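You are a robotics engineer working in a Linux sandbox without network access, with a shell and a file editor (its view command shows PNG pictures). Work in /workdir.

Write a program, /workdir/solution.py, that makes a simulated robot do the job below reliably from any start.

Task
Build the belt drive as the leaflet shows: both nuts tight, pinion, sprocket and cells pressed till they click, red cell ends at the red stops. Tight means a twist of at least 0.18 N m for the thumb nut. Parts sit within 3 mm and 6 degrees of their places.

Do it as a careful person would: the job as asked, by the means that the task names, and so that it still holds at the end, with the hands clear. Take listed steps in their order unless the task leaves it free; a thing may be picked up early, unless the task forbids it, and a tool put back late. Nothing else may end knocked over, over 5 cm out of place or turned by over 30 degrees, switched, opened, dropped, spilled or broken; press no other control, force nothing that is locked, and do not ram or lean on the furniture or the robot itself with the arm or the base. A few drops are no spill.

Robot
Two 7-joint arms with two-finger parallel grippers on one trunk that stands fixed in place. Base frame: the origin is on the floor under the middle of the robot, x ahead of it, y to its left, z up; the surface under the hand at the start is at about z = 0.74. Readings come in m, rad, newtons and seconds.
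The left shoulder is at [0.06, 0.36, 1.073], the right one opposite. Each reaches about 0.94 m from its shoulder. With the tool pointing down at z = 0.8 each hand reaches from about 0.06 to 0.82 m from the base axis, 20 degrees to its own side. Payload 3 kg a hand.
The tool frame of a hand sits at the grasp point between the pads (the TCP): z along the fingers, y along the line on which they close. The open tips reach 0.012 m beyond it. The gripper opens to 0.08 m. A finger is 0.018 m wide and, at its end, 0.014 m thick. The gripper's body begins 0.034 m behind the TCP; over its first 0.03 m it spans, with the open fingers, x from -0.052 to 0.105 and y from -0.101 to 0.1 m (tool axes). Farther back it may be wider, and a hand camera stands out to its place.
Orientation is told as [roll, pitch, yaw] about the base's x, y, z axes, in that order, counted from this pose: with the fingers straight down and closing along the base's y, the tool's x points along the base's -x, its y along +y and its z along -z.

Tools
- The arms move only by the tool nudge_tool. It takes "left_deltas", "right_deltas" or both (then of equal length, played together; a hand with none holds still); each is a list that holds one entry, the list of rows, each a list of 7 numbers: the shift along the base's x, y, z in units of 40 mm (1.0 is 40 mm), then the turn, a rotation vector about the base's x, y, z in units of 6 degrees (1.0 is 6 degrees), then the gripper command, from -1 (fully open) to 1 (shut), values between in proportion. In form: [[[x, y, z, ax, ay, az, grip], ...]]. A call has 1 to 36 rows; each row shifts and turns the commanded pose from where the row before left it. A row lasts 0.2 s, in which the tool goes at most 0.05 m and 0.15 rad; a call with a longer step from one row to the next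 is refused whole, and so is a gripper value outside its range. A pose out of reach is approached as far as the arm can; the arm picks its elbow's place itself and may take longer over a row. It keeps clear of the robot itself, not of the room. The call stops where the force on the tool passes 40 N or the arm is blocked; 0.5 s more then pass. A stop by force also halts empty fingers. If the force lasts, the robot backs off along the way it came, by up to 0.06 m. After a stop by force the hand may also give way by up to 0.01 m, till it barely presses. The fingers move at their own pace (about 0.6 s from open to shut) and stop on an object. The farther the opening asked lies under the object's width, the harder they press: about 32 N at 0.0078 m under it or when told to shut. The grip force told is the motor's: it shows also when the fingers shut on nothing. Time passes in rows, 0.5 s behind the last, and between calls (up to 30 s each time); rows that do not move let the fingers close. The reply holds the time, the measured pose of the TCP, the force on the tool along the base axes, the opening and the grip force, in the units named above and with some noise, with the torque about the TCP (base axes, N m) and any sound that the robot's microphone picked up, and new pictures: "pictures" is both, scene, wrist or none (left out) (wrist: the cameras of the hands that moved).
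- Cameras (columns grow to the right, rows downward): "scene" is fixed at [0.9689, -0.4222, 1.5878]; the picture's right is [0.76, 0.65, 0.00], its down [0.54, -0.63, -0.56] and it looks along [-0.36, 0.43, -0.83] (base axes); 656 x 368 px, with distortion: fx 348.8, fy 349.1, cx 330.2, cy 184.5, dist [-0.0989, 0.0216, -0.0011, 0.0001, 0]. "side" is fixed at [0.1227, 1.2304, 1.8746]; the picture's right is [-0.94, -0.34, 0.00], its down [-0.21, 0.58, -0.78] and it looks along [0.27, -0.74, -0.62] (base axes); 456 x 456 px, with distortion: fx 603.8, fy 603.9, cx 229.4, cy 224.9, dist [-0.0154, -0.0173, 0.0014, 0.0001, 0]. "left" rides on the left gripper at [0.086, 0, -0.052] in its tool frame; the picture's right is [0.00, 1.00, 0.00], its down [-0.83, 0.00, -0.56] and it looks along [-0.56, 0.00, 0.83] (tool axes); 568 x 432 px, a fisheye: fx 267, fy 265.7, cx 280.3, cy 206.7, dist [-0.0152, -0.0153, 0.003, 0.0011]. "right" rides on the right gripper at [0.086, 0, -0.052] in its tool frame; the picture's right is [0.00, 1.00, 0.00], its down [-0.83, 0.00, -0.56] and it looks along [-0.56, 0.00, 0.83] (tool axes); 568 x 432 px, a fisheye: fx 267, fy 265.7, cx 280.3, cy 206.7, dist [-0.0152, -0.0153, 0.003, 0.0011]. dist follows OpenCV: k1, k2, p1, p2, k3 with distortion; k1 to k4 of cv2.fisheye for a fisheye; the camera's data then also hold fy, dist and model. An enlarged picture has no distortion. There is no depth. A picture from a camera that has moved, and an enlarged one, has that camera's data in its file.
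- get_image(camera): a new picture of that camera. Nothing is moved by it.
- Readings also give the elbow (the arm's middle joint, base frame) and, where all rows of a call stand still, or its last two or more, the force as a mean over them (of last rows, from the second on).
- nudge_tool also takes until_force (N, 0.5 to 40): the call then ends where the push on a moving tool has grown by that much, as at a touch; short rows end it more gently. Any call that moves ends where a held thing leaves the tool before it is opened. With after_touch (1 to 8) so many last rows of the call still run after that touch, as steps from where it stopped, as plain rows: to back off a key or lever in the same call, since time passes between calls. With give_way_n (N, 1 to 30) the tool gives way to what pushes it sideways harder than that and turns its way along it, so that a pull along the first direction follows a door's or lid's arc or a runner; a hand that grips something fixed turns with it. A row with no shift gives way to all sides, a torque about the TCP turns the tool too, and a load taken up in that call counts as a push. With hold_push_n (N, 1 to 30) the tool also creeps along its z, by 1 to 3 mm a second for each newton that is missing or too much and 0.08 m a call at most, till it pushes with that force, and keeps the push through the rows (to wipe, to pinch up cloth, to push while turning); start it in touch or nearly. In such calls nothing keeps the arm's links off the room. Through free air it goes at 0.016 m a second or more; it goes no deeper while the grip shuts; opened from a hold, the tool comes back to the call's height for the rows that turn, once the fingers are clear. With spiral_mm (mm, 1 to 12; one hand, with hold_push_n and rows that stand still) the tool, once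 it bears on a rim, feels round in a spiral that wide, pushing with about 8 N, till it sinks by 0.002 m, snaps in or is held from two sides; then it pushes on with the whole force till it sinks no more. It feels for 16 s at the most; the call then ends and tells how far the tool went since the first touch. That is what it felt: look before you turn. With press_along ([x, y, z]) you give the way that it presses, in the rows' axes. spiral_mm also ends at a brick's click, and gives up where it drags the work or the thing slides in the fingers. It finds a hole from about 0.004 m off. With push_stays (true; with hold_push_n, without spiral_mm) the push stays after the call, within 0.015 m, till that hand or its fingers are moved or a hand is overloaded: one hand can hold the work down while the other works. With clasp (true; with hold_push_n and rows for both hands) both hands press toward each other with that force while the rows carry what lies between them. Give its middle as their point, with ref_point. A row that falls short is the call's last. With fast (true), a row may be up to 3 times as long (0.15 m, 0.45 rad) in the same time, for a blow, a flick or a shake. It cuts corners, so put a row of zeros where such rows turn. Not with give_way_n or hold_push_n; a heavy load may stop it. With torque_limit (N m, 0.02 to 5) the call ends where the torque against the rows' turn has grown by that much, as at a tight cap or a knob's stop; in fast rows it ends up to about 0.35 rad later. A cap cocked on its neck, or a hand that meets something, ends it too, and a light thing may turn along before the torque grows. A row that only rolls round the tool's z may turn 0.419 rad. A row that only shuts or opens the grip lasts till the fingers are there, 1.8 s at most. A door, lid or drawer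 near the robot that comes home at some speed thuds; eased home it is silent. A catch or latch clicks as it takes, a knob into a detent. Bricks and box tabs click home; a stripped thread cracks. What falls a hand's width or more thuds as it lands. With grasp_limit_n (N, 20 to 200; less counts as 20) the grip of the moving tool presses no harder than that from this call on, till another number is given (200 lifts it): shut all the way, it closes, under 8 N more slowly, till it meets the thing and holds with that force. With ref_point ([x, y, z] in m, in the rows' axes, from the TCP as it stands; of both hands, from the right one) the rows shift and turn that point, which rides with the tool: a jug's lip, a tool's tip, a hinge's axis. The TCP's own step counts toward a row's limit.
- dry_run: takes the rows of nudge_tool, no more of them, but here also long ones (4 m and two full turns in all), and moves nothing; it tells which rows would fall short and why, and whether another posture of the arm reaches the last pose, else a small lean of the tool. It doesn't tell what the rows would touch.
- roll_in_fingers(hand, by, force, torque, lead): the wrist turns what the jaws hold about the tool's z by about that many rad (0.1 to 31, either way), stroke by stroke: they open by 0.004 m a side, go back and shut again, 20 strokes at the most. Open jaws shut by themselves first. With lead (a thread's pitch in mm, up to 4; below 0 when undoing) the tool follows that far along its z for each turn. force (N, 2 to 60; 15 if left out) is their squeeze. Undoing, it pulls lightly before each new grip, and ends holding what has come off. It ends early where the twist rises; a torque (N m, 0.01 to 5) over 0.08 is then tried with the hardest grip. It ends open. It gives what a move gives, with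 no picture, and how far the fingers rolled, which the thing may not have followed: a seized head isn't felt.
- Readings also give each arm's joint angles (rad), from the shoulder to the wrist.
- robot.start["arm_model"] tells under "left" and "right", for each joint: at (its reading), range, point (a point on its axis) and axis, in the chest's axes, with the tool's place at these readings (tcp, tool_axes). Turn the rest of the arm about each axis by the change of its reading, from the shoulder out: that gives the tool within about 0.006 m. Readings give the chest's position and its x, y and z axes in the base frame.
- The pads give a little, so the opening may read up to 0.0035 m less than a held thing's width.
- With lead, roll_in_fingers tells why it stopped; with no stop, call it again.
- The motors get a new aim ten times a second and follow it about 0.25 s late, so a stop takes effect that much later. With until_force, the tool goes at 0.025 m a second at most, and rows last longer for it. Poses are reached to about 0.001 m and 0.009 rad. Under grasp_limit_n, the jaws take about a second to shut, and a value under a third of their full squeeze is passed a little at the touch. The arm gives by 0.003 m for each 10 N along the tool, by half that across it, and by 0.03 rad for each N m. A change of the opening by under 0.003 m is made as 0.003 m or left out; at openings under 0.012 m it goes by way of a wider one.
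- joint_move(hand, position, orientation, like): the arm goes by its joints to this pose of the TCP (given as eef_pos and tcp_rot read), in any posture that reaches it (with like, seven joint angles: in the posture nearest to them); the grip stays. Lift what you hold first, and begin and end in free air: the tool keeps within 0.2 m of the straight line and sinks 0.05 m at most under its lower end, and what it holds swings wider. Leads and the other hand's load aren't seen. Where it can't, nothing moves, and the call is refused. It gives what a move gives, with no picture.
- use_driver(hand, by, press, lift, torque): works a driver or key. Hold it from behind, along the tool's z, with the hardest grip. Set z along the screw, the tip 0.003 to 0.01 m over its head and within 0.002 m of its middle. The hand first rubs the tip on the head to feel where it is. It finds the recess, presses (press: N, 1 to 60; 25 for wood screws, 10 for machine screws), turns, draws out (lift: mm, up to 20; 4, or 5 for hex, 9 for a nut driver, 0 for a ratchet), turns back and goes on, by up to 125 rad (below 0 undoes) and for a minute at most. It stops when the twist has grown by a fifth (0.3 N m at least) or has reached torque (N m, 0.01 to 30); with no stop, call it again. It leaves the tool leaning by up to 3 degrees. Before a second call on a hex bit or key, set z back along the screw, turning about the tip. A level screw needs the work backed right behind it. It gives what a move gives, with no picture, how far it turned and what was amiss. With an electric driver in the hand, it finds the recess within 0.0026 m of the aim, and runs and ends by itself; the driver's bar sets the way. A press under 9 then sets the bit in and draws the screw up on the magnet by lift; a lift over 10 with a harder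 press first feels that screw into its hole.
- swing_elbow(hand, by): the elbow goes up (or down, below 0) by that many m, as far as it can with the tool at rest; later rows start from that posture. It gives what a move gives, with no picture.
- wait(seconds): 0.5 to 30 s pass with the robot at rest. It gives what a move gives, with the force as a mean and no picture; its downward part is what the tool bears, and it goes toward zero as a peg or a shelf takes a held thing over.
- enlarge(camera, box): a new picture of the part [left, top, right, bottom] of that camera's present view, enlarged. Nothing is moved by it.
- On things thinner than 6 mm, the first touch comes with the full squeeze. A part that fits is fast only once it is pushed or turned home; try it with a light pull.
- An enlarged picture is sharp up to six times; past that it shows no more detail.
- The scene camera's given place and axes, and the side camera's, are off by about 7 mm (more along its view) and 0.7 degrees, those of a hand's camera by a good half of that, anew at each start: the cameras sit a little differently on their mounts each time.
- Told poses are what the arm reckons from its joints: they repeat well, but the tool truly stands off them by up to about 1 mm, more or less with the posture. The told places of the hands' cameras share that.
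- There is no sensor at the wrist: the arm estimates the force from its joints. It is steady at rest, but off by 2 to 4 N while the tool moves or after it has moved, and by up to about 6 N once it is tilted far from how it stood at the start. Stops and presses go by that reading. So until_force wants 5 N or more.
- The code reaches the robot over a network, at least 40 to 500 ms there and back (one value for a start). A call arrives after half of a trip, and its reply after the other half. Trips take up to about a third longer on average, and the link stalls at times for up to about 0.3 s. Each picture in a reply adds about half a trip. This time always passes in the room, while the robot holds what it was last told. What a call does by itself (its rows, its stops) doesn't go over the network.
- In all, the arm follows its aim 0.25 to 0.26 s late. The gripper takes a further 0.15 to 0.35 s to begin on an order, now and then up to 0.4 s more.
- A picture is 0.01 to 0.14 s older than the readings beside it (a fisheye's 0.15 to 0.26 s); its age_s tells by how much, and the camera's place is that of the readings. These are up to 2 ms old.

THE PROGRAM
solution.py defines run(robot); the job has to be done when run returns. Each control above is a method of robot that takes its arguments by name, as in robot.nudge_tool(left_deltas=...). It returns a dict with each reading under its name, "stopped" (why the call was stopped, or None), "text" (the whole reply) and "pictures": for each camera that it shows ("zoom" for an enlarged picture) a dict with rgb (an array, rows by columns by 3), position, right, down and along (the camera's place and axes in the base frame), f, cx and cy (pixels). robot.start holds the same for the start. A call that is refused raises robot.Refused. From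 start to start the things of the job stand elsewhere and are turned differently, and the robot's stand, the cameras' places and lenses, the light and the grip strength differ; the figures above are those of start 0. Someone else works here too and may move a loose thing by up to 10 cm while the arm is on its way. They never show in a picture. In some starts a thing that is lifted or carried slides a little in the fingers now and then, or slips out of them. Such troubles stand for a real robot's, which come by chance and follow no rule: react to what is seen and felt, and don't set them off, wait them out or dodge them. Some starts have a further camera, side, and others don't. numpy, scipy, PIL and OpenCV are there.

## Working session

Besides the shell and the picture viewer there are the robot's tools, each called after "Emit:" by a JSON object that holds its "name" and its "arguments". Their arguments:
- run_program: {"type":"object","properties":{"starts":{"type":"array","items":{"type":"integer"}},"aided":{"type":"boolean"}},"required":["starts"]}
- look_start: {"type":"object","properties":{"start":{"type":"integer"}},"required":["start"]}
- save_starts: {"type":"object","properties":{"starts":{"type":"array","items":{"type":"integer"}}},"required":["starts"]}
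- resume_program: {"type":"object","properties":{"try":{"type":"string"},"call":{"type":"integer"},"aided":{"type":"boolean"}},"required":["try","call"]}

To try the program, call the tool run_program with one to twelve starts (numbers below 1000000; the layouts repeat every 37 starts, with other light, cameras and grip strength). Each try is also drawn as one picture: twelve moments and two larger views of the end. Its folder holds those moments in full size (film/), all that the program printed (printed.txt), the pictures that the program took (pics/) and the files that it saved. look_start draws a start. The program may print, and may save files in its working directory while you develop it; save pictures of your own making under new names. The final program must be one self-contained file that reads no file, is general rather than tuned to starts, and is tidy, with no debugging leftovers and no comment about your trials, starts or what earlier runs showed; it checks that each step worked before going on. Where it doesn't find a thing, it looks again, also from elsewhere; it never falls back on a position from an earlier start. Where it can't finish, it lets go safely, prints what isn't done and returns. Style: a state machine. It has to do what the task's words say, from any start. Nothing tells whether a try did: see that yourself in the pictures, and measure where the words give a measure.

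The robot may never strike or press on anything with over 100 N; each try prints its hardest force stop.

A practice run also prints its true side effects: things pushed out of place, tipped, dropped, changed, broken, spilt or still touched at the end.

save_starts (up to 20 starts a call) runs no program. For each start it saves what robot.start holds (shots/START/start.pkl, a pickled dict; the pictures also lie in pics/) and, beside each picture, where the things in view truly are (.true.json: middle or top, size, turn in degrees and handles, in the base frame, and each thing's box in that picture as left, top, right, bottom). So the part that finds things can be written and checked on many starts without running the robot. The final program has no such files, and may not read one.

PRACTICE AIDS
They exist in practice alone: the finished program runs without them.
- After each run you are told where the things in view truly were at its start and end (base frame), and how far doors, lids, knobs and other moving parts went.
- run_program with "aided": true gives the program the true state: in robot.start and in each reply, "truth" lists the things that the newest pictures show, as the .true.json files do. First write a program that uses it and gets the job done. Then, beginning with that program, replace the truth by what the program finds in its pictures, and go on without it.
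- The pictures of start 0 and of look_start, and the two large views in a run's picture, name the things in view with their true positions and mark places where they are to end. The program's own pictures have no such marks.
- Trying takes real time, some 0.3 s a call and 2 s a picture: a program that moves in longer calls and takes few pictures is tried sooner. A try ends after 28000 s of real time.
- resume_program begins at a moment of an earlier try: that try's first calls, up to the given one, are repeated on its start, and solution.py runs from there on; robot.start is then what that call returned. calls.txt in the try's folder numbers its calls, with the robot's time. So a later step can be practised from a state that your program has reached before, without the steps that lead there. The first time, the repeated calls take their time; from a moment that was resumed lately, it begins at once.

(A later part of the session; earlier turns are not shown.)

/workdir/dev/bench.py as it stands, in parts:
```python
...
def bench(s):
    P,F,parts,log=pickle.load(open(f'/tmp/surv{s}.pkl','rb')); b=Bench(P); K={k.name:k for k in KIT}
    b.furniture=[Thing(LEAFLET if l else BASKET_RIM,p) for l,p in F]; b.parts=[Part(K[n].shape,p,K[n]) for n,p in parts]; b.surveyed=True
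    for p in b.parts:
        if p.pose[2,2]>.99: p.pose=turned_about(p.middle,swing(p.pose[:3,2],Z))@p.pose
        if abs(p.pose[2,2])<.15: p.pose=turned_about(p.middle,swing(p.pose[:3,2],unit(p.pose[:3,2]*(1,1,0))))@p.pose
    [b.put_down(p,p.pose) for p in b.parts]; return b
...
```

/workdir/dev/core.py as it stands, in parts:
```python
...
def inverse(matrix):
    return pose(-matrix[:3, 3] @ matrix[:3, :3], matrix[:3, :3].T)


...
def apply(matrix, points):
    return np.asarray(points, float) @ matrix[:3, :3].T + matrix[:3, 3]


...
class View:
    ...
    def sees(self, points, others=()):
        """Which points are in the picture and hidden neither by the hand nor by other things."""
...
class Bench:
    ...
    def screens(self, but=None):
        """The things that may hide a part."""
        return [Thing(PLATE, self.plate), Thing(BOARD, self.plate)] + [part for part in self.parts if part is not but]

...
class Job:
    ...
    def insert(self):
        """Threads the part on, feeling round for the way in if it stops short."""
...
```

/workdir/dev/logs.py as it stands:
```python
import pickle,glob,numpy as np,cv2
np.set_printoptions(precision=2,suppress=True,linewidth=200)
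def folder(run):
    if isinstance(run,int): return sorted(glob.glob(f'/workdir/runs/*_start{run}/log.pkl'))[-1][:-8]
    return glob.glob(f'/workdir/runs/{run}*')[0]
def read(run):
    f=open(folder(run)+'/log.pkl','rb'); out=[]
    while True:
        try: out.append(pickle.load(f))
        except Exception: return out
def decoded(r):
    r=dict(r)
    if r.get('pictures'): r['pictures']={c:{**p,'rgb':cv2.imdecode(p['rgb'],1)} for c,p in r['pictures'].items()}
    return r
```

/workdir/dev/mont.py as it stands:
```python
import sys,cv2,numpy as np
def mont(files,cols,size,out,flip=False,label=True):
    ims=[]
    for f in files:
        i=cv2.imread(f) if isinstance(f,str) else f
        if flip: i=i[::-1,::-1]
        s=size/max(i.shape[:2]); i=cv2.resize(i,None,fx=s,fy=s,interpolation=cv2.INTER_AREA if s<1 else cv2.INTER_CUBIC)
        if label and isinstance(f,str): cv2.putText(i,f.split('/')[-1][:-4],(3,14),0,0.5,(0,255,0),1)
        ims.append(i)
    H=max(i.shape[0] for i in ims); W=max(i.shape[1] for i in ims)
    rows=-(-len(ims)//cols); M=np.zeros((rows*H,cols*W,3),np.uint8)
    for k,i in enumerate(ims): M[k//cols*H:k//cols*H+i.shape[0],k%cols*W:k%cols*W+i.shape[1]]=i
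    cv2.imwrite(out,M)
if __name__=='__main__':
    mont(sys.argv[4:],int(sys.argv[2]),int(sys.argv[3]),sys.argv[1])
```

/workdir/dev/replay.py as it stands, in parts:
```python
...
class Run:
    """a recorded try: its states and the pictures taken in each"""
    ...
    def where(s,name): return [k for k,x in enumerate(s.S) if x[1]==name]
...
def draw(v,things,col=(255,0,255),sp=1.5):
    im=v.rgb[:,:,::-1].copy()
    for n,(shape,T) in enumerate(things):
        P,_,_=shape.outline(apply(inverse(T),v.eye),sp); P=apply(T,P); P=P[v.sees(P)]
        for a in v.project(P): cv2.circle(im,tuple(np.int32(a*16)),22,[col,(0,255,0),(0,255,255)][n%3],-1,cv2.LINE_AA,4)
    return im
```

```bash
cd /workdir && cat src/60_plan.py src/30_camera.py
```

```text
# ------------------------------------------------------------------------------ planning

SPARE_OPENING, BACK_OFF = 8, 20
STAGING_COST, DRAGGING_COST = 12, 20
SPINS = np.array([pose(rotation=turn(Z * angle * DEG)) for angle in np.arange(0, 360, 7.5)])


@dataclass(frozen=True, eq=False)
class Grasp:
    """The tool's pose in the part's frame, the width between the pads, and the lean in degrees.

    The lean is infinite for a part that is held by its ends.  With a skew, the closing pads
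    first turn the lying part by that much about the vertical.
    """
    tool: np.ndarray
    width: float
    lean: float
    cost: float = 0.0
    skew: float = 0.0

    @property
    def opening(self):
        if math.isinf(self.lean):
            return self.width + SPARE_OPENING + 2 * bool(self.skew)
        return (self.width + 18 * abs(math.sin(self.skew))) / math.cos(self.skew) + SPARE_OPENING

    def fits(self, opening):
        """Whether shut fingers stand as far apart as they do on the part."""
        return -4 < opening - self.width < 3


def pinch(contact, attitude):
    return pose(contact, attitude @ POINTING_DOWN) @ pose(-PAD_CENTRE * Z)


def dip(lean, room):
    """How far leaning fingers are drawn back, so that their corners clear what lies under them."""
    return max(0.0, (12 - PAD_CENTRE) * abs(math.cos(lean * DEG)) + 9 * abs(math.sin(lean * DEG)) - room + 1.5)


def bridge_grasps():
    for y, yaw, lean, roll in itertools.product((0, 47, -47, 88, -88), (90, -90), range(-50, 51, 10), (0, 6, -6)):
        attitude = turn(Y * roll * DEG) @ turn(Z * yaw * DEG) @ turn(Y * lean * DEG)
        contact = (0, y, BRIDGE.heights[0] + dip(lean, 7))
        yield Grasp(pinch(contact, attitude), BRIDGE.width, lean, (y / 70) ** 2 + abs(roll) / 4)


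def standing_grasps(kind, upright):
    most = 30 if kind.disc else 170
    for (rank, height), lean in itertools.product(enumerate(kind.heights), range(-most, most + 1, 10)):
        if upright or kind.reversible:
            contact = height + dip(lean, height - kind.disc)
        else:
            contact = height - dip(lean, kind.length - height)
        yield Grasp(pinch(contact * Z, turn(Y * lean * DEG)), kind.width, lean, 0.5 * rank)


def lying_grasps(kind):
    slender = kind.length > 2 * kind.width
    skews = (0, 20, -20, 32, -32, 40, -40, 48, -48) if slender else (0,)
    leans = (*range(-170, 171, 10), 45, -45, 135, -135)
    for (rank, height), lean, back, skew in itertools.product(enumerate(kind.heights), leans, (0, 2.5), skews):
        if not (skew and (back or abs(height - kind.length / 2) > 1)):
            contact = (np.sign(lean) * max(back, dip(lean - 90, kind.width / 2)), 0, height)
            cost = 0.5 * rank + back + abs(skew) / 8
            yield Grasp(pinch(contact, turn(Y * lean * DEG)), kind.width, lean, cost, skew * DEG)
    if slender:
        slants = ((0, 0), (4, 0), (-4, 0), (0, 14), (0, -14), (0, 26), (0, -26))
        for back, (aside, skew), yaw in itertools.product((3, 6), slants, (90, -90)):
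            tool = pinch((back, aside, kind.length / 2), turn(Y * 90 * DEG) @ turn(Z * yaw * DEG))
            yield Grasp(tool, kind.length, math.inf, (back + abs(aside)) / 2 + abs(skew) / 6, skew * DEG)


def grasps(kind, place):
    if kind is BRIDGE:
        return bridge_grasps()
    return standing_grasps(kind, place[2, 2] > 0) if abs(place[2, 2]) > 0.75 else lying_grasps(kind)


def same_places(kind, place, flips=False):
    """All frames in which a part looks as it does at this place, the first with its y level."""
    if kind is BRIDGE:
        return place[None]
    up = place[2, :3]
    frames = place @ pose(rotation=turn(Z * math.atan2(up[1], up[0]) * (abs(up[2]) < 0.9999))) @ SPINS
    if flips and kind.reversible:
        return np.concatenate([frames, frames @ pose(kind.length * Z, turn(X * math.pi))])
    return frames


def backed_off(tools, distance=BACK_OFF):
    return tools @ pose(-distance * Z)


def near(tools, tool, distance, angle):
    return ((np.linalg.norm(tools[..., :3, 3] - tool[:3, 3], axis=-1) < distance)
            & ((tools[..., :3, :3] * tool[:3, :3]).sum((-1, -2)) > 1 + 2 * math.cos(angle)))


def reluctance(tools, here, spoiled):
    """A hand prefers poses near its present one, and avoids those at which something went wrong."""
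    return 1.0 * ~near(tools, here, 110, 10 * DEG) + sum(8.0 * near(tools, tool, 8, 20 * DEG) for tool in spoiled)


@dataclass
class Choice:
    """A pose of the tool, how far above it the hand has to stop, and what it costs."""
    tool: np.ndarray = None
    lift: float = 0.0
    cost: float = math.inf


def choose(arm, relief, tools, grasp, costs=0.0, drop=0.0):
    """The best of some tool poses at which the fingers can close or open on a part, and back off."""
    def needed_lift(some, berth):
        return np.max([np.zeros(len(some)), -relief.clearance(some, grasp.opening, berth),
                       -relief.clearance(some, grasp.width, berth),
                       -relief.clearance(backed_off(some), grasp.opening, berth)], axis=0)

    costs = costs + arm.strain(tools)
    order = np.argsort(costs)[:np.isfinite(costs).sum()]
    order = order[relief.gaps(tools[order], finger_points(round(grasp.opening)), TIGHT[0]) > -drop]
    best = Choice()
    for batch in map(list, itertools.batched(order, 8)):
        if costs[batch[0]] >= best.cost:
            break
        for berth, extra in ((TIGHT, 5.0), (FAIR, 1.5), (ROOMY, 0.0)):
            lift = needed_lift(tools[batch], berth)
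            cost = np.where(lift > drop, np.inf, costs[batch] + extra + lift / 30)
            index = cost.argmin()
            if cost[index] < best.cost:
                best = Choice(tools[batch[index]], float(lift[index]), float(cost[index]))
            if np.isinf(cost[index]):
                break
    return best


def choose_seat(arm, relief, step, seat, grasp):
    """How the hand can bring a part that it holds like this to its seat."""
    if abs(grasp.lean) > step.lean + 2:
        return Choice()
    tools = same_places(step.kind, shifted(seat, step.rest * Z)) @ grasp.tool
    costs = 1.0 * ~near(tools, arm.pose, math.inf, 5 * DEG) if arm.load else 0.0
    return choose(arm, relief, tools, replace(grasp, skew=0), costs, step.drop)


def free_spots(arm, bench, relief):
    """A few clear, flat spots near the arm for setting a part down."""
    spots = apply(bench.plate, grid(np.arange(-240, 80, 20), arm.side * np.arange(0, 330, 20), [0]).reshape(-1, 3))
    spots[:, 2] = bench.floor(spots)
    spots = spots[np.argsort(np.linalg.norm(spots - apply(bench.plate, (-110, 170 * arm.side, 0)), axis=1))]
    disc, chosen = np.c_[28 * sunflower(60), np.zeros(60)], []
    for spot in spots:
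        clear = relief.gaps(pose(spot)[None], disc, 12)[0] > -1 and np.ptp(bench.floor(spot + 1.4 * disc)) < 1
        if clear and all(np.linalg.norm(spot - other) > 70 for other in chosen):
            chosen.append(spot)
    return chosen[:3]


def choose_stage(arm, relief, kind, spots, grasp):
    """How the hand can set a part down to take it anew: so that it will right itself, or else lying."""
    tilts = [] if kind is CELL else [(0, 0)]
    if kind not in (CELL, BRIDGE):
        tipping = math.atan2(kind.shape.solids[0].radius, kind.length / 2)
        tilts += [(share * tipping, 4 * abs(share)) for share in (0.3, -0.3, 0.55, -0.55)]
    if kind is not BRIDGE:
        tilts += [(side * 90 * DEG, 3 if kind is CELL else 3 + STAGING_COST) for side in (-1, 1)]
    places, costs = [], []
    for spot, (tilt, cost) in itertools.product(spots, tilts):
        offsets = (kind.shape.points - kind.shape.middle) @ turn(Y * tilt).T
        place = pose(-offsets[:, 2].min() * Z, turn(Y * tilt)) @ pose(-kind.shape.middle)
        places.append(pose(spot) @ SPINS[::3] @ place)
        costs += [cost] * len(SPINS[::3])
    if not places:
        return Choice()
    tools = np.concatenate(places) @ grasp.tool
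    return choose(arm, relief, tools, replace(grasp, skew=0), np.array(costs), drop=1.0)


@dataclass
class Plan:
    part: Part = None
    arm: Arm = None
    grasp: Grasp = None
    pick: np.ndarray = None
    cost: float = math.inf
    drag: np.ndarray = None


def plan_pick(arms, bench, part, step, spoiled=()):
    """The best way to pick a part up: for its seat if that can be done, else for setting it down anew."""
    relief, frames, best = bench.relief(but=part), same_places(part.kind, part.pose, flips=True), Plan(part)
    for arm in arms:
        spots, here = free_spots(arm, bench, relief), arm.pose
        far_side = 1.5 * (arm.side * apply(inverse(bench.plate), part.middle)[1] < -20)
        for grasp in sorted(grasps(part.kind, part.pose), key=lambda grasp: grasp.cost + abs(grasp.lean) / 100):
            if grasp.cost + far_side >= best.cost:
                continue
            tools = turned_about(part.middle, turn(Z * grasp.skew)) @ frames @ grasp.tool
            costs = grasp.cost + far_side + reluctance(tools, here, spoiled)
            if (costs + arm.strain(tools)).min() >= best.cost:
                continue
            pick = choose(arm, relief, tools, grasp, costs)
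            if pick.cost >= best.cost:
                continue
            cost = pick.cost + choose_seat(arm, relief, step, bench.plate @ step.seat, grasp).cost
            if pick.cost + STAGING_COST < min(cost, best.cost):
                cost = min(cost, pick.cost + STAGING_COST + choose_stage(arm, relief, part.kind, spots, grasp).cost)
            if cost < best.cost:
                best = Plan(part, arm, grasp, pick.tool, cost)
    return best


def touching_poses(part):
    """Poses at which the shut fingers rest with an edge of their tips on top of a part."""
    points = part.points
    ridge = points[points[:, 2] > points[:, 2].max() - 1]
    heading = ridge @ part.pose[:3, 2]
    spots = [ridge[abs(heading - np.quantile(heading, share)) < 4].mean(0) for share in (0.5, 0.2, 0.8)]
    tools = []
    for spot, lean, roll in itertools.product(spots, range(-40, 41, 10), (0, 10, -10)):
        attitude = turn(X * roll * DEG) @ turn(Y * lean * DEG) @ POINTING_DOWN
        edge = -np.sign(attitude[2].round(6)) * (9, 7, 12)
        tools.append(pose(spot) @ SPINS[::2] @ pose(-attitude @ edge, attitude))
    return np.concatenate(tools)


def plan_drag(arms, bench, part, step, spoiled=()):
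    """The best way to drag a cramped part, with a fingertip on top of it, to where it can be taken."""
    relief, best, start, tools = bench.relief(but=part), Plan(part), part.pose, touching_poses(part)
    core = 0.75 * part.shape.points + 0.25 * part.shape.middle
    heading, lying = math.atan2(start[1, 2], start[0, 2]), abs(start[2, 2]) < 0.5
    for quarter, distance in itertools.product(range(4), (20, 45, 80)):
        way, rolls = turn(Z * (heading + quarter * 90 * DEG)) @ X, lying and quarter % 2
        shifts = ticks(0, distance, 8)[:, None] * way
        if rolls and distance > 20 or relief.gaps(np.array([shifted(start, shift) for shift in shifts[1:]]), core, 1).min() < -1.5:
            continue
        part.pose = shifted(start, distance * way)
        part.pose = shifted(part.pose, -max(0, relief.gaps(part.pose[None], part.shape.points, 1)[0]) * Z)
        cost, part.pose = DRAGGING_COST + 2 * rolls + plan_pick(arms, bench, part, step).cost / 2, start
        strokes = np.array([pose(shift) for shift in (1 + rolls) * shifts])
        for arm in arms:
            costs = cost + reluctance(tools, arm.pose, spoiled) + np.maximum(arm.strain(tools), arm.strain(strokes[-1] @ tools))
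            for index in np.argsort(costs)[:np.sum(costs < best.cost)]:
                if relief.clearance(strokes @ tools[index], 0, FAIR).min() > 2:
                    best = Plan(part, arm, Grasp(None, 0, 0), tools[index], costs[index], strokes[-1, :3, 3])
                    break
    return best


def plan_for(arms, bench, parts, step, spoiled):
    """The best plan for any of some parts."""
    plans = [plan_pick(arms, bench, part, step, spoiled) for part in parts]
    if min(plan.cost for plan in plans) > DRAGGING_COST + 5:
        plans += [plan_drag(arms, bench, part, step, spoiled) for part in parts]
    return min(plans, key=lambda plan: plan.cost)


# ---------------------------------------------------------------------------- pictures

# Colours, as the logarithms of red/green, blue/green and green less those of the work
# board: their mean, their spread, and how common they are.  Glare has entries of its own.
PALETTE = [
    ("board", (-0.02, 0.01, -0.25), (0.045, 0.05, 0.45), 3.0),
    ("table", (0.24, -0.18, 0.3), (0.05, 0.07, 0.7), 3.0),
    ("table", (0.29, -0.35, 0.3), (0.05, 0.07, 0.6), 0.4),
    ("white", (0.11, 0.05, 0.65), (0.035, 0.05, 0.4), 0.5),
    ("white", (0.06, 0.09, 1.1), (0.04, 0.06, 0.2), 0.2),
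    ("black", (0.10, 0.06, -1.2), (0.04, 0.05, 0.6), 0.5),
    ("yellow", (0.36, -1.45, 0.2), (0.10, 0.35, 0.7), 1.0),
    ("yellow", (0.18, -0.75, 1.0), (0.10, 0.22, 0.25), 0.3),
    ("blue", (-0.5, 0.72, -0.3), (0.25, 0.15, 0.7), 1.0),
    ("red", (1.3, -0.22, -0.6), (0.35, 0.15, 0.7), 1.0),
    ("green", (-0.13, -0.17, -1.0), (0.08, 0.06, 0.45), 0.5),
]
COLOURS = ["board", "table", "white", "black", "yellow", "blue", "red", "green"]
CHANNELS = {name: index for index, name in enumerate(COLOURS)}
CHANNELS.update(brass=CHANNELS["yellow"], wood=CHANNELS["table"], steel=CHANNELS["white"])
EDGE_DIRECTIONS = 8


def colour_odds(rgb, board_colour):
    """For each colour the chance that a pixel shows it; white in deep shade may look black."""
    logs = np.log(rgb + 6) - np.log(board_colour + 6).astype(np.float32)
    tones = (logs[..., 0] - logs[..., 1], logs[..., 2] - logs[..., 1], logs[..., 1])
    odds = np.zeros((len(COLOURS), *rgb.shape[:2]), np.float32)
    for name, mean, spread, share in PALETTE:
        distance = sum(((tone - m) / s) ** 2 for tone, m, s in zip(tones, mean, spread))
        odds[CHANNELS[name]] += share / math.prod(spread) * (1 + distance / 6) ** -4.5
    odds /= odds.sum(0) + 0.03
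    odds[CHANNELS["white"]] += 0.8 * odds[CHANNELS["black"]]
    return list(odds)


def edge_strengths(rgb):
    """For each direction, how surely an edge runs across it near a pixel."""
    dx, dy = (cv2.Sobel(rgb, cv2.CV_32F, *order, scale=1 / 8) for order in ((1, 0), (0, 1)))
    xx, xy, yy = (dx * dx).sum(2), (dx * dy).sum(2), (dy * dy).sum(2)
    strength = np.clip(np.sqrt((xx + yy) * 120 / (rgb.mean(2) + 30)) / 8 - 0.3, 0, 1)
    direction = np.arctan2(2 * xy, xx - yy) / 2
    return [cv2.blur(cv2.dilate(strength * np.cos(direction - angle) ** 8, np.ones((3, 3))), (3, 3))
            for angle in np.linspace(0, math.pi, EDGE_DIRECTIONS, endpoint=False, dtype=np.float32)]


class View:
    """One picture of a hand camera, with all that is needed to project into it."""

    def __init__(self, picture, camera, tool, opening, load=None):
        self.rgb = np.asarray(picture["rgb"])
        self.camera, self.tool, self.hand = camera, tool, hand_shape(round(opening))
        self.loads = [Thing(load.shape, tool @ load.pose)] if load else []
        self.focal = np.array([picture["f"], picture.get("fy", picture["f"])])
        self.centre = np.array([picture["cx"], picture["cy"]])
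        self.fisheye = picture["dist"] if picture.get("model") == "fisheye" else None
        self.size = np.array(self.rgb.shape[1::-1])
        self.shrink = 3 if self.fisheye is None else 1

    @property
    def pose(self):
        return self.tool @ self.camera.mount

    @property
    def eye(self):
        return self.pose[:3, 3]

    def from_the_hand(self):
        """The same picture in the tool's frame, for looking at the load."""
        view = copy.copy(self)
        view.tool, view.loads = pose(), []
        return view

    def lens(self, points):
        """Pixels of points that are given in the camera's frame."""
        if self.fisheye is None:
            return self.centre + self.focal * points[..., :2] / np.maximum(points[..., 2:], 1e-3)
        radius = np.hypot(points[..., 0], points[..., 1]) + 1e-9
        angle = np.minimum(np.arctan2(radius, points[..., 2]), 1.5)
        bent = angle * np.polyval([*self.fisheye[::-1], 1], angle * angle)
        return self.centre + self.focal * points[..., :2] * (bent / radius)[..., None]

    def project(self, points):
        return self.lens(apply(inverse(self.pose), points))

    def pixels_per_mm(self, point):
        local = apply(inverse(self.pose), point)
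        return self.focal[0] / (local[2] if self.fisheye is None else np.linalg.norm(local))

    def contains(self, pixels, border=4):
        inside = ((pixels > border) & (pixels < self.size - 1 - border)).all(-1)
        if self.fisheye is None:
            return inside
        return inside & (np.linalg.norm(pixels - self.size / 2, axis=-1) < 0.485 * self.size[0] - border)

    def sees(self, points, others=()):
        """Which points are in the picture and hidden neither by the hand nor by other things."""
        seen, eye = self.contains(self.project(points)), self.eye
        screens = [(Thing(self.hand, self.tool), -1.0), *((load, -2.0) for load in self.loads)]
        for screen, slack in screens + [(thing, 0.3) for thing in others]:
            shape, place = screen.shape, screen.pose
            local_eye, local = apply(inverse(place), eye), apply(inverse(place), points)
            rays, towards = unit(local - local_eye), shape.middle - local_eye
            close = seen & (towards @ towards - (rays @ towards) ** 2 < (shape.reach + 2) ** 2)
            if close.any():
                seen[close] = ~shape.hides(local_eye, local[close], slack)
        return seen

    def features(self):
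        """Colour odds and edge strengths, from 0 to 255, at a coarser scale if the picture is enlarged."""
        small = cv2.resize(self.rgb, None, fx=1 / self.shrink, fy=1 / self.shrink, interpolation=cv2.INTER_AREA)
        smooth = cv2.GaussianBlur(small.astype(np.float32), (0, 0), 0.7)
        return (255 * np.array(colour_odds(smooth, self.camera.board_colour) + edge_strengths(smooth))).astype(np.uint8)

    def feature_index(self, pixels):
        """Where pixels lie in one flattened channel of the features."""
        columns, rows = np.rint((pixels + 0.5) / self.shrink - 0.5).astype(np.int32).T
        return rows * self.features.shape[2] + columns


@functools.lru_cache(maxsize=8)
def blurred(view, sigma):
    return cv2.GaussianBlur(view.rgb.astype(np.float32), (0, 0), sigma)


def sample(image, pixels):
    """Interpolates an image at a two-dimensional array of pixels."""
    return cv2.remap(image, pixels.astype(np.float32), None, cv2.INTER_LINEAR, borderMode=cv2.BORDER_REPLICATE)


@dataclass
class Camera:
    """What is learnt about one hand camera: how it really sits, and its colour cast."""
    mount: np.ndarray
    board_colour: np.ndarray = field(default_factory=lambda: np.array([78.0, 86.0, 74.0]))
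```

```bash
cd /workdir && cat dev/replay.py dev/rec.py dev/mk.sh dev/ed.py dev/calls.py; python3 dev/calls.py 019_start29 5 7
```

```text
import full, functools
from full import *
from full import _f as F_,_diff as D_,_tilt as T_
from logs import *
from mont import mont
class Run:
    """a recorded try: its states and the pictures taken in each"""
    def __init__(s,run):
        s.dir=folder(run); s.name=s.dir.split('/')[-1]; s.L=read(run); s.S=states(s.dir)
    def job(s,k): return thaw(s.S[k][2],None)
    def where(s,name): return [k for k,x in enumerate(s.S) if x[1]==name]
    def views(s,k,job=None):
        job=job or s.job(k); n0=s.S[k][0]; n1=s.S[k+1][0] if k+1<len(s.S) else len(s.L)-1; out=[]
        for n,kw,r,*_ in s.L[n0+1:n1+1]:
            job.link.readings.update(r)
            if n in('enlarge','get_image'):
                a=next(a for a in job.arms if a.name==kw['camera']); p=decoded(r)['pictures']; v=a.view(p.get('zoom') or p[a.name]); v.arm=a; out.append(v)
        return job,out
def draw(v,things,col=(255,0,255),sp=1.5):
    im=v.rgb[:,:,::-1].copy()
    for n,(shape,T) in enumerate(things):
        P,_,_=shape.outline(apply(inverse(T),v.eye),sp); P=apply(T,P); P=P[v.sees(P)]
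        for a in v.project(P): cv2.circle(im,tuple(np.int32(a*16)),22,[col,(0,255,0),(0,255,255)][n%3],-1,cv2.LINE_AA,4)
    return im


# ---- development only: record everything
import pickle, time, sys, io, os, glob
class Recorder:
    def __init__(s, robot):
        s.robot, s.start, s.Refused, s.n, s.t0 = robot, robot.start, robot.Refused, 0, time.time()
        s.f = open('log.pkl', 'wb'); s.put('start', {}, robot.start)
    def put(s, name, k, r):
        r = dict(r)
        if r.get('pictures'): r['pictures'] = {c: {**p, 'rgb': cv2.imencode('.jpg', np.asarray(p['rgb']), [cv2.IMWRITE_JPEG_QUALITY, 97, cv2.IMWRITE_JPEG_SAMPLING_FACTOR, cv2.IMWRITE_JPEG_SAMPLING_FACTOR_444])[1]} for c, p in r['pictures'].items()}
        pickle.dump((name, k, r, time.time() - s.t0, time.process_time()), s.f); s.f.flush()
    def __getattr__(s, name):
        def call(**k):
            r = getattr(s.robot, name)(**k); s.n += 1; s.put(name, k, r); return r
        return call
def _consts():
    d = {'kind:' + k.name: k for k in KIT}; d.update({'shape:' + k.name: k.shape for k in KIT}); d.update({f'step{i}': s for i, s in enumerate(STEPS)})
    d.update(LEAFLET=LEAFLET, BASKET=BASKET_RIM, PLATE=PLATE)
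    d.update({'class:' + n: c for n, c in globals().items() if isinstance(c, type) and c.__module__ == __name__})
    return d
def freeze(job):
    names = {id(v): k for k, v in _consts().items()}; names[id(job.link.robot)] = 'robot'
    class P(pickle.Pickler):
        def persistent_id(s, o): return names.get(id(o))
    job.link.readings.pop('pictures', None)
    for a in job.arms: a.picture = {**a.picture, 'rgb': np.broadcast_to(np.uint8(0), np.shape(a.picture['rgb']))[:, :, :0]}
    b = io.BytesIO(); P(b).dump(job); return b.getvalue()
def thaw(data, robot):
    d = _consts(); d['robot'] = robot
    class U(pickle.Unpickler):
        def persistent_load(s, k): return d[k]
    return U(io.BytesIO(data)).load()
def _f(v): return '(' + ','.join('%.1f' % x for x in np.ravel(v)) + ')'
def _tilt(T): return angle_between(T[:3, 2], Z) / DEG
def _diff(shape, a, b): return _f(apply(a, shape.middle) - apply(b, shape.middle)) + ' rot' + _f(rotation_vector(a[:3, :3] @ b[:3, :3].T) / DEG)
def spy(owner, name, show):
    get = owner.get if isinstance(owner, dict) else lambda n: getattr(owner, n)
    f = get(name)
    def g(*a, **k):
        r = f(*a, **k); t = show(r, *a, **k)
        if t: print('     ', t, flush=True)
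        return r
    if isinstance(owner, dict): owner[name] = g
    else: setattr(owner, name, g)
def _after(l, c, k, r):
    h = k['hand']
    if c == 'joint_move': return 'straighten %s %s' % (h, _f(r[h + '_joint angles']))
    t = l.robot.get_image(camera=h).get('truth') or [] if 'truth' in l.robot.start else []
    p = np.array(r[h + '_eef_pos']) * 1e3
    return 'roll %s %s %s' % (_f(p), ' '.join(x[-28:] for x in r['text'].splitlines() if x.startswith(('fingers', 'stopped', 'heard'))), [(_f(np.array(x['centre']) * 1e3), x.get('yaw'), x.get('tilt')) for x in t if x['name'] == 'thumb nut' and x['centre'][2] > .8])
def instrument():
    G = globals()
    if __name__ != 'full':
        import builtins
        spyfile = open('spy.txt', 'w')
        def both(*a, **k):
            builtins.print(*a, file=spyfile, flush=True)
            if not a[0].startswith(('[', ' ', 'Done')): builtins.print(str(a[0])[:90])
        G['print'] = both
    spy(Link, 'call', lambda r, l, c, **k: c in ('roll_in_fingers', 'joint_move') and _after(l, c, k, r))
    spy(Bench, 'find_again', lambda r, b, p, v: 'seen %s %.2f at %s tilt %.1f moved %s' % (p.kind.name, r.score, _f(apply(inverse(b.plate) @ r.pose, p.shape.middle)), _tilt(r.pose), _f(apply(r.pose, p.shape.middle) - p.middle)))
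    spy(Bench, 'find_on_seat', lambda r, b, st, seat, v: 'seated? %.2f %s' % (r.score, _diff(st.kind.shape, r.pose, seat)))
    spy(Bench, 'measure_seat', lambda r, b, st, v: 'seat ' + _diff(st.kind.shape, r, b.plate @ st.seat))
    spy(Bench, 'find_parts', lambda r, b, *a, **k: 'missing %s' % [k.name for k in b.missing()])
    spy(G, 'find_in_hand', lambda r, k, e, *a: 'in hand %.2f %s' % (r.score, _diff(k.shape, r.pose, e)))
    spy(G, 'calibrate', lambda r, *a: 'plate %s %.2f' % (_f(r.pose[:3, 3]), r.support))
    spy(G, 'plan_for', lambda r, *a, **k: r.arm and ('' if r.drag is None else 'DRAG ' + _f(r.drag)) + 'plan %s cost %.1f lean %.0f skew %.0f tilt %.0f st %.0f' % (r.arm.name, r.cost, r.grasp.lean, r.grasp.skew / DEG, 180 - _tilt(r.pick), r.arm.posture(r.pick)[0]) or 'no plan')
    spy(Arm, 'feel_towards', lambda r, a, *g, **k: r and 'touch, off by %s' % _f(a.pose[:3, 3] - g[-1][:3, 3]))
    spy(Arm, 'push_down', lambda r, a, f, *g, **k: 'push %s %s z %.1f clicks %d %s' % (f, k, a.pose[2, 3], a.link.clicks, r['stopped'] or ''))
    out = open('states.pkl', 'wb')
    for name in STATES:
        def wrap(f):
            @functools.wraps(f)
            def g(job):
                rec = job.link.robot
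                print('[%d] %s t%.0f' % (rec.n, f.__name__, job.link.readings['time_s']), flush=True)
                pickle.dump((rec.n, f.__name__, freeze(job)), out); out.flush()
                return f(job)
            return g
        setattr(Job, name, wrap(getattr(Job, name)))
STATES = [n for n in 'find_plate survey search_for_part choose_part inspect pick_up set_down aim insert release press tighten verify recover finish drag regrip'.split() if hasattr(Job, n)]
def states(folder):
    f = open(folder + '/states.pkl', 'rb'); out = []
    while True:
        try: out.append(pickle.load(f))
        except Exception: return out
def run(robot):
    rec = Recorder(robot); instrument()
    if RESUME:
        folder, n, name = RESUME[:3]
        data = [d for k, s, d in states(glob.glob('/workdir/runs/' + folder)[0]) if k == n and s == name][-1]
        job = thaw(data, rec); job.link.readings.update(robot.start)
        if len(RESUME) > 3: job.steps = job.steps[:RESUME[3]]
        job.run(getattr(job, name))
    else:
        job = Job(rec); job.run(job.find_plate)
    if TWIST and not job.steps and 'truth' in robot.start: twist_test(job)
def twist_test(job):
    for y, arm in zip((POST_Y, -POST_Y), job.arms):
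        tools = np.array([job.bench.plate @ in_row(y, 79) @ pose(rotation=attitude_of(0 * Z, a * DEG)) for a in (90, -90)]); T = tools[arm.strain(tools).argmin()]
        arm.set_fingers(36); job.pilot.approach(arm, shifted(T, 25 * Z), T); arm.set_fingers(0)
        yaw = lambda: [x['yaw'] for x in job.link.robot.get_image(camera=arm.name)['truth'] if x['name'] == 'thumb nut' and abs(x['centre'][1] * 1e3 - T[1, 3]) < 9]
        out = []
        for i in range(5):
            out.append('%s %.2f' % (yaw(), arm.reading('moment')[2])); arm.nudge([arm.pose, arm.pose @ pose(rotation=turn(Z * 1.2 * DEG))], torque_limit=0.3)
            if abs(arm.reading('moment')[2]) > .3: break
        print('  twist', out, yaw(), '%.2f' % arm.reading('moment')[2]); arm.set_fingers(36); arm.move(shifted(arm.pose, 30 * Z)); job.pilot.park(arm)
TWIST = False
RESUME = None
#!/bin/bash
# mk.sh [python line appended]
cd /workdir && python3 dev/build.py && cat dev/core.py dev/rec.py > solution.py && echo "$1" >> solution.py && cat dev/core.py dev/rec.py > dev/full.py && python3 -c "import solution" && echo built
def sub(f,a,b):
    f='/workdir/src/'+f; import glob; f=glob.glob(f+'*')[0]
    s=open(f).read(); assert s.count(a)==1,(f,a,s.count(a)); open(f,'w').write(s.replace(a,b))
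# calls.py run first last [full]
import sys
from logs import *
import numpy as np
L=read(sys.argv[1] if not sys.argv[1].isdigit() else int(sys.argv[1])); a,b=int(sys.argv[2]),int(sys.argv[3]); full=len(sys.argv)>4
f=lambda v,k=1,p=1:'('+','.join('%.*f'%(p,k*x) for x in np.ravel(v))+')'
for i in range(a,min(b+1,len(L))):
    n,k,r,w,c=L[i]
    if n in('enlarge','get_image'): print(i,n); continue
    h=k.get('hand') or ('left' if 'left_deltas' in k else 'right')
    rows=k.get(h+'_deltas'); o={x:y for x,y in k.items() if 'deltas' not in x and x not in('hand','press_along')}
    d='' if rows is None else '%d rows d%s g%.0f'%(len(rows[0]),f(np.sum(rows[0],0)[:3],40),(1-rows[0][-1][6])*40)
    extra=[l for l in r['text'].splitlines() if not l.startswith(('left_','right_','time_s','chest'))]
    print(i,n[:5],h[0],d,o or '','t%.0f'%r['time_s'],f(r[h+'_eef_pos'],1e3),f(r[h+'_tcp_rot'],57.3,0),'F',f(r[h+'_force'],1,0),'w%.1f'%(r[h+'_width']*1e3),(f(r[h+'_joint angles'],1,2) if full else ''),' | '.join(extra)[:420 if full else 260])
5 nudge r 5 rows d(-81.3,-49.5,-72.6) g80  t5 (559.0,-170.5,1019.4) (0,-0,0) F (-0,-1,0) w79.9  right joints allow a turn about the tool's z of: [1.571, -4.014]
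6 get_image
7 nudge r 11 rows d(121.0,-299.5,-19.4) g80  t9 (672.5,-441.5,1001.1) (-0,0,0) F (0,3,1) w79.9  right joints allow a turn about the tool's z of: [2.269, -3.491] | stops so far: 1, the hardest at 40 N | stopped in row 11 (right hand): the force on the tool passed its limit at 40 N (the readings are from after the stop); the commanded pose is now the measu
```

```bash
cd /workdir && python3 dev/calls.py 019_start29 7 10 full; ls runs/019_start29 runs/019_start29/film; cat runs/019_start29/spy.txt | head -20; python3 - <<'E'
import sys; sys.path.insert(0,'dev')
from logs import *
L=read('019_start29')
print(L[7][2]['text'])
for t in L[0][2]['truth']: print(t['name'],t['centre'],t.get('size'))
E
```

```text
7 nudge r 11 rows d(121.0,-299.5,-19.4) g80  t9 (672.5,-441.5,1001.1) (-0,0,0) F (0,3,1) w79.9 (-0.02,0.28,-0.12,1.89,0.03,0.98,-0.15) right joints allow a turn about the tool's z of: [2.269, -3.491] | stops so far: 1, the hardest at 40 N | stopped in row 11 (right hand): the force on the tool passed its limit at 40 N (the readings are from after the stop); the commanded pose is now the measured one
8 nudge l 1 rows d(0.6,0.4,-0.2) g80  t10 (559.4,169.8,1020.2) (0,0,0) F (1,1,-1) w79.9 (0.19,0.02,0.17,2.19,-0.00,0.94,0.37) left joints allow a turn about the tool's z of: [4.014, -1.571] | stops so far: 1, the hardest at 40 N
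9 get_image
10 nudge r 10 rows d(-112.2,271.5,18.8) g80  t13 (559.4,-171.0,1020.6) (1,0,0) F (0,1,0) w79.9 (0.26,0.01,0.10,2.19,0.01,0.94,0.35) right joints allow a turn about the tool's z of: [1.571, -3.84] | stops so far: 1, the hardest at 40 N
runs/019_start29:
calls.txt
film
film.png
log.pkl
pics
printed.txt
solution.py
spy.txt
states.pkl

runs/019_start29/film:
00_0s.png
01_9s.png
02_25s.png
03_33s.png
04_41s.png
05_49s.png
06_65s.png
07_73s.png
08_81s.png
09_90s.png
10_106s.png
11_111s.png
[2] find_plate t0
[6] survey t5
Trouble in 'survey': the right arm was stopped: stopped in row 11 (right hand): the force on the tool passed its limit at 40 N (the readings are from after the stop); the commanded pose is now the measured one.
[7] recover t9
[7] find_plate t9
[11] survey t13
Trouble in 'survey': the right arm was stopped: stopped in row 11 (right hand): the force on the tool passed its limit at 40 N (the readings are from after the stop); the commanded pose is now the measured one.
[12] recover t17
[12] find_plate t17
[16] survey t21
Trouble in 'survey': the right arm was stopped: stopped in row 11 (right hand): the force on the tool passed its limit at 40 N (the readings are from after the stop); the commanded pose is now the measured one.
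[17] recover t25
[17] find_plate t25
[21] survey t29
Trouble in 'survey': the right arm was stopped: stopped in row 11 (right hand): the force on the tool passed its limit at 40 N (the readings are from after the stop); the commanded pose is now the measured one.
[22] recover t33
[22] find_plate t33
[26] survey t37
Trouble in 'survey': the right arm was stopped: stopped in row 11 (right hand): the force on the tool passed its limit at 43 N (the readings are from after the stop); the commanded pose is now the measured one.
[27] recover t41
time_s: 8.9
left_eef_pos: [0.5594, 0.1696, 1.0202]
left_tcp_rot: [0.0, 0.0, 0.0]
left_force: [0.6, 1.2, -1.0]
left_moment: [-0.29, 0.12, 0.12]
left_width: 0.0799
left_grasp_force: 0.1
left_joint angles: [0.194, 0.019, 0.173, 2.185, -0.003, 0.939, 0.367]
left_elbow: [0.143, 0.329, 1.3869]
right_eef_pos: [0.6725, -0.4415, 1.0011]
right_tcp_rot: [-0.007, 0.001, 0.0]
right_force: [0.4, 3.3, 1.0]
right_moment: [-0.37, 0.11, -0.03]
right_width: 0.0799
right_grasp_force: 0.0
right_joint angles: [-0.021, 0.278, -0.119, 1.888, 0.031, 0.977, -0.152]
right_elbow: [0.2248, -0.3728, 1.3537]
right joints allow a turn about the tool's z of: [2.269, -3.491]
chest position: [-0.0003, 0.0002, 1.073]
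chest axes: [[1.0, 0.0, 0.0001], [0.0, 1.0, -0.0001], [-0.0001, 0.0001, 1.0]]
stops so far: 1, the hardest at 40 N
stopped in row 11 (right hand): the force on the tool passed its limit at 40 N (the readings are from after the stop); the commanded pose is now the measured one
can motor [0.542, 0.172, 0.754] [0.028, 0.028, 0.044]
white bush [0.772, 0.452, 0.753] [0.012, 0.011, 0.026]
white gear [0.694, -0.149, 0.757] [0.047, 0.047, 0.016]
yellow bush [0.742, 0.241, 0.766] [0.012, 0.011, 0.034]
yellow gear [0.706, -0.065, 0.762] [0.047, 0.047, 0.016]
blue bush [0.777, 0.223, 0.77] [0.012, 0.011, 0.042]
blue gear [0.565, -0.05, 0.762] [0.055, 0.055, 0.034]
gear bridge [0.83, 0.093, 0.761] [0.198, 0.026, 0.005]
motor pinion [0.645, 0.318, 0.762] [0.015, 0.015, 0.01]
thumb nut [0.768, 0.284, 0.756] [0.025, 0.025, 0.015]
thumb nut [0.848, 0.313, 0.756] [0.025, 0.025, 0.015]
chain sprocket [0.577, -0.203, 0.754] [0.036, 0.036, 0.015]
cell [0.86, -0.11, 0.756] [0.05, 0.014, 0.014]
cell [0.795, -0.242, 0.756] [0.05, 0.014, 0.014]
drive plate [0.708, 0.093, 0.792] [0.204, 0.12, 0.086]
belt drive work board [0.73, 0.093, 0.751] [0.68, 0.29, 0.022]
```

View /workdir/runs/019_start29/film/01_9s.png

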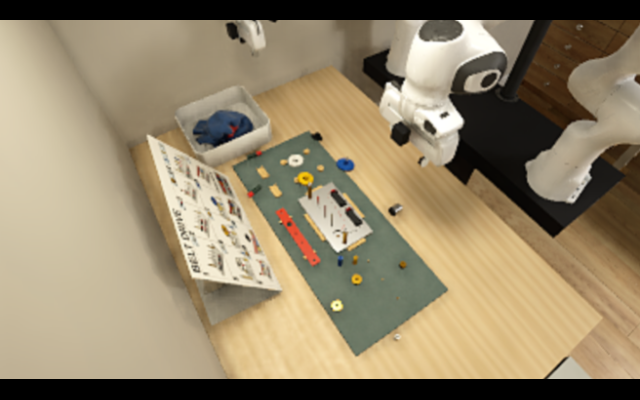

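```bash
cd /workdir && ls runs/019_start29/pics | head -20; ls shots | tr '\n' ' '; ls shots/29/pics; cat dev/mont.py
```

```text
000_left.json
000_left.png
000_right.json
000_right.png
000_scene.json
000_scene.png
000_side.json
000_side.png
001_left.json
001_left.png
002_right.json
002_right.png
004_left.json
004_left.png
006_right.json
006_right.png
010_left.json
010_left.png
012_right.json
012_right.png
0 1 10 11 12 13 14 15 16 17 18 19 2 20 21 22 23 24 25 26 27 28 29 3 30 31 32 33 34 35 36 4 5 6 7 8 9 000_left.json
000_left.png
000_left.true.json
000_right.json
000_right.png
000_right.true.json
000_scene.json
000_scene.png
000_scene.true.json
000_side.json
000_side.png
000_side.true.json
import sys,cv2,numpy as np
def mont(files,cols,size,out,flip=False,label=True):
    ims=[]
    for f in files:
        i=cv2.imread(f) if isinstance(f,str) else f
        if flip: i=i[::-1,::-1]
        s=size/max(i.shape[:2]); i=cv2.resize(i,None,fx=s,fy=s,interpolation=cv2.INTER_AREA if s<1 else cv2.INTER_CUBIC)
        if label and isinstance(f,str): cv2.putText(i,f.split('/')[-1][:-4],(3,14),0,0.5,(0,255,0),1)
        ims.append(i)
    H=max(i.shape[0] for i in ims); W=max(i.shape[1] for i in ims)
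    rows=-(-len(ims)//cols); M=np.zeros((rows*H,cols*W,3),np.uint8)
    for k,i in enumerate(ims): M[k//cols*H:k//cols*H+i.shape[0],k%cols*W:k%cols*W+i.shape[1]]=i
    cv2.imwrite(out,M)
if __name__=='__main__':
    mont(sys.argv[4:],int(sys.argv[2]),int(sys.argv[3]),sys.argv[1])
```

```bash
cd /workdir && for s in 1 4 16; do echo == $s; grep -v "^\[.*\] \(choose_part\)" runs/019_start$s/spy.txt | cut -c1-150 | tail -32; done
```

```text
== 1
[69] inspect t131
      seen cell 0.47 at (104.5,-320.9,-6.5) tilt 90.0 moved (-29.4,17.4,0.7)
The cell is no longer where it was.
[73] search_for_part t143
      missing []
      plan right cost 22.1 lean inf skew 26 tilt 15 st 674
[79] inspect t153
      seen cell 0.47 at (134.8,-335.7,-6.6) tilt 90.0 moved (1.1,2.2,-1.9)
The cell is no longer where it was.
[83] search_for_part t165
      missing []
      plan right cost 22.1 lean inf skew 26 tilt 15 st 666
[89] inspect t174
      seen cell 0.42 at (134.9,-335.7,-5.0) tilt 90.0 moved (1.4,2.8,-0.0)
The cell is no longer where it was.
[93] search_for_part t187
The cell is not to be found.
[93] finish t187
Not done: press the first cell in.
Not done: press the second cell in.
Not done: set the motor in its well.
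Not done: press the pinion on.
Not done: put the white bush on.
Not done: put the yellow bush on.
Not done: put the blue bush on.
Not done: put the white gear on.
Not done: put the yellow gear on.
Not done: put the blue gear on.
Not done: put the bridge on.
Not done: tighten the first nut.
Not done: tighten the second nut.
Not done: press the sprocket on.
== 4
[69] inspect t142
      seen cell 0.13 at (98.6,-336.1,4.9) tilt 75.8 moved (-2.3,-6.0,8.9)
The cell is no longer where it was.
[73] search_for_part t158
      missing []
      plan right cost 19.1 lean inf skew 0 tilt 8 st 632
[79] inspect t168
      seen cell 0.15 at (98.3,-344.5,17.0) tilt 61.3 moved (-2.4,-14.1,21.0)
The cell is no longer where it was.
[83] search_for_part t186
      missing []
      plan right cost 19.1 lean inf skew 0 tilt 8 st 627
[89] inspect t196
      seen cell 0.16 at (100.8,-317.0,14.1) tilt 66.8 moved (0.2,13.9,18.8)
The cell is no longer where it was.
[93] search_for_part t212
The cell is not to be found.
[93] finish t212
Not done: press the first cell in.
Not done: press the second cell in.
Not done: set the motor in its well.
Not done: press the pinion on.
Not done: put the white bush on.
Not done: put the yellow bush on.
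Not done: put the blue bush on.
Not done: put the white gear on.
Not done: put the yellow gear on.
Not done: put the blue gear on.
Not done: put the bridge on.
Not done: tighten the first nut.
Not done: tighten the second nut.
Not done: press the sprocket on.
== 16
[68] inspect t147
      seen cell 0.50 at (134.6,-321.5,-4.9) tilt 90.0 moved (-0.7,0.8,0.1)
The cell is no longer where it was.
[72] search_for_part t158
      missing []
      plan right cost 4.4 lean 100 skew 0 tilt 9 st 664
[78] inspect t168
      seen cell 0.39 at (136.9,-319.1,-8.7) tilt 90.0 moved (1.5,3.0,-4.0)
The cell is no longer where it was.
[82] search_for_part t181
      missing []
      plan right cost 2.9 lean 90 skew 0 tilt 3 st 660
[88] inspect t192
      seen cell 0.22 at (127.6,-324.6,7.6) tilt 68.4 moved (-7.5,-2.7,11.3)
The cell is no longer where it was.
[92] search_for_part t205
The cell is not to be found.
[92] finish t205
Not done: press the first cell in.
Not done: press the second cell in.
Not done: set the motor in its well.
Not done: press the pinion on.
Not done: put the white bush on.
Not done: put the yellow bush on.
Not done: put the blue bush on.
Not done: put the white gear on.
Not done: put the yellow gear on.
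Not done: put the blue gear on.
Not done: put the bridge on.
Not done: tighten the first nut.
Not done: tighten the second nut.
Not done: press the sprocket on.
```

```bash
cd /workdir/dev && cat > t_i.py <<'E'
from replay import *
ims=[]
for s in (1,4,16):
    R=Run('019_start%d'%s)
    for k in R.where('inspect')[-2:]:
        job,views=R.views(k); p=job.plan.part
        for v in views:
            ims.append(draw(v,[(p.shape,p.pose)],sp=3))
            print(s,k,F_(apply(inverse(job.bench.plate),v.eye)),v.sees(p.points,job.bench.screens(p)+job.bench.furniture).mean().round(2),v.sees(p.points).mean().round(2))
mont(ims,4,300,'/tmp/a.png')
E
python3 t_i.py; cat ../src/20_kit.py | sed -n 1,202p | grep -n -i -A6 "basket\|leaflet"
```

```text
1 26 (-144.1,198.5,126.9) 1.0 1.0
1 26 (-104.5,161.8,106.2) 1.0 1.0
1 33 (-131.9,313.0,138.4) 0.97 1.0
1 33 (-147.0,260.2,117.4) 0.97 1.0
4 12 (60.1,-408.9,117.9) 0.0 1.0
4 12 (115.2,-403.0,97.6) 0.2 1.0
4 15 (56.9,-408.7,116.6) 0.0 1.0
4 15 (110.8,-403.6,98.2) 0.26 1.0
16 12 (80.9,-387.9,108.5) 0.55 1.0
16 12 (135.4,-388.3,88.6) 0.23 1.0
16 15 (78.4,-394.1,101.5) 0.36 1.0
16 15 (134.1,-397.0,82.6) 0.36 1.0
50:LEAFLET = Shape(Box((0, 6), (-210, 210), (0, 297), "white"))
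51:LEAFLET_LEAN = 30 * DEG
52:BASKET_RIM = Shape(*(Box((a * 120, a * 130), (-125, 125), (70, 80), "white") for a in (-1, 1)),
53-                   *(Box((-120, 120), (b * 115, b * 125), (70, 80), "white") for b in (-1, 1)))
54-
55-
56-@dataclass(frozen=True, eq=False)
57-class Kind:
58-    """A kind of part.
--
142:    """A step of the leaflet.
143-
144-    `seat` is the part's place in the plate's frame.  Counted from there upward, it meets what
145-    guides it at `guide`, comes to rest at `rest` before it is pressed or screwed home, and may
146-    be let go at up to `drop`.  The fingers may lean from its axis by up to `lean` degrees.
147-    """
148-    title: str
```

View /tmp/a.png

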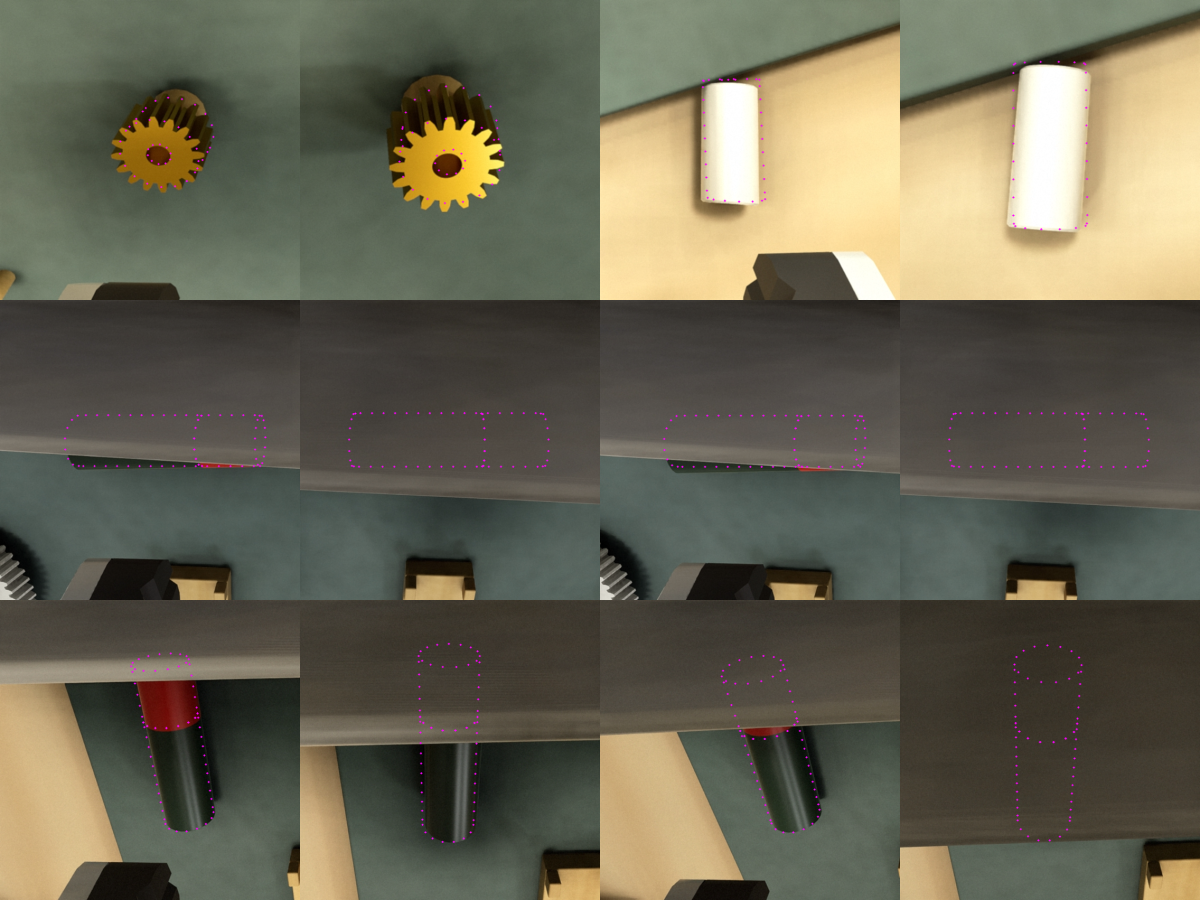

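```bash
cd /workdir && cat dev/logs.py; for s in 17; do echo == $s; grep -v "^\[.*\] \(choose_part\)" runs/019_start$s/spy.txt | grep -v "^Not done" | cut -c1-150 | tail -24; done
```

```text
import pickle,glob,numpy as np,cv2
np.set_printoptions(precision=2,suppress=True,linewidth=200)
def folder(run):
    if isinstance(run,int): return sorted(glob.glob(f'/workdir/runs/*_start{run}/log.pkl'))[-1][:-8]
    return glob.glob(f'/workdir/runs/{run}*')[0]
def read(run):
    f=open(folder(run)+'/log.pkl','rb'); out=[]
    while True:
        try: out.append(pickle.load(f))
        except Exception: return out
def decoded(r):
    r=dict(r)
    if r.get('pictures'): r['pictures']={c:{**p,'rgb':cv2.imdecode(p['rgb'],1)} for c,p in r['pictures'].items()}
    return r
== 17
[228] pick_up t393
[236] aim t406
      in hand 0.33 (0.0,0.4,0.1) rot(-0.0,-0.2,0.0)
      seat (0.3,-0.0,0.3) rot(0.0,0.0,-0.1)
[243] insert t419
[254] release t435
[256] verify t439
      seated? 0.61 (1.4,-3.1,-1.0) rot(0.0,0.0,0.2)
The white bush is not on its seat.
      no plan
There seems to be no way to take the white bush.
[261] search_for_part t444
      missing ['white bush']
[267] search_for_part t461
      straighten left (-0.1,0.3,-0.1,1.8,0.0,1.0,-0.2)
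      missing ['white bush']
[299] search_for_part t525
      missing ['white bush']
[321] search_for_part t578
      missing ['white bush']
[351] search_for_part t651
The white bush is not to be found.
[351] finish t651
      straighten right (-0.1,0.3,-0.1,1.8,0.0,1.0,-0.2)
```

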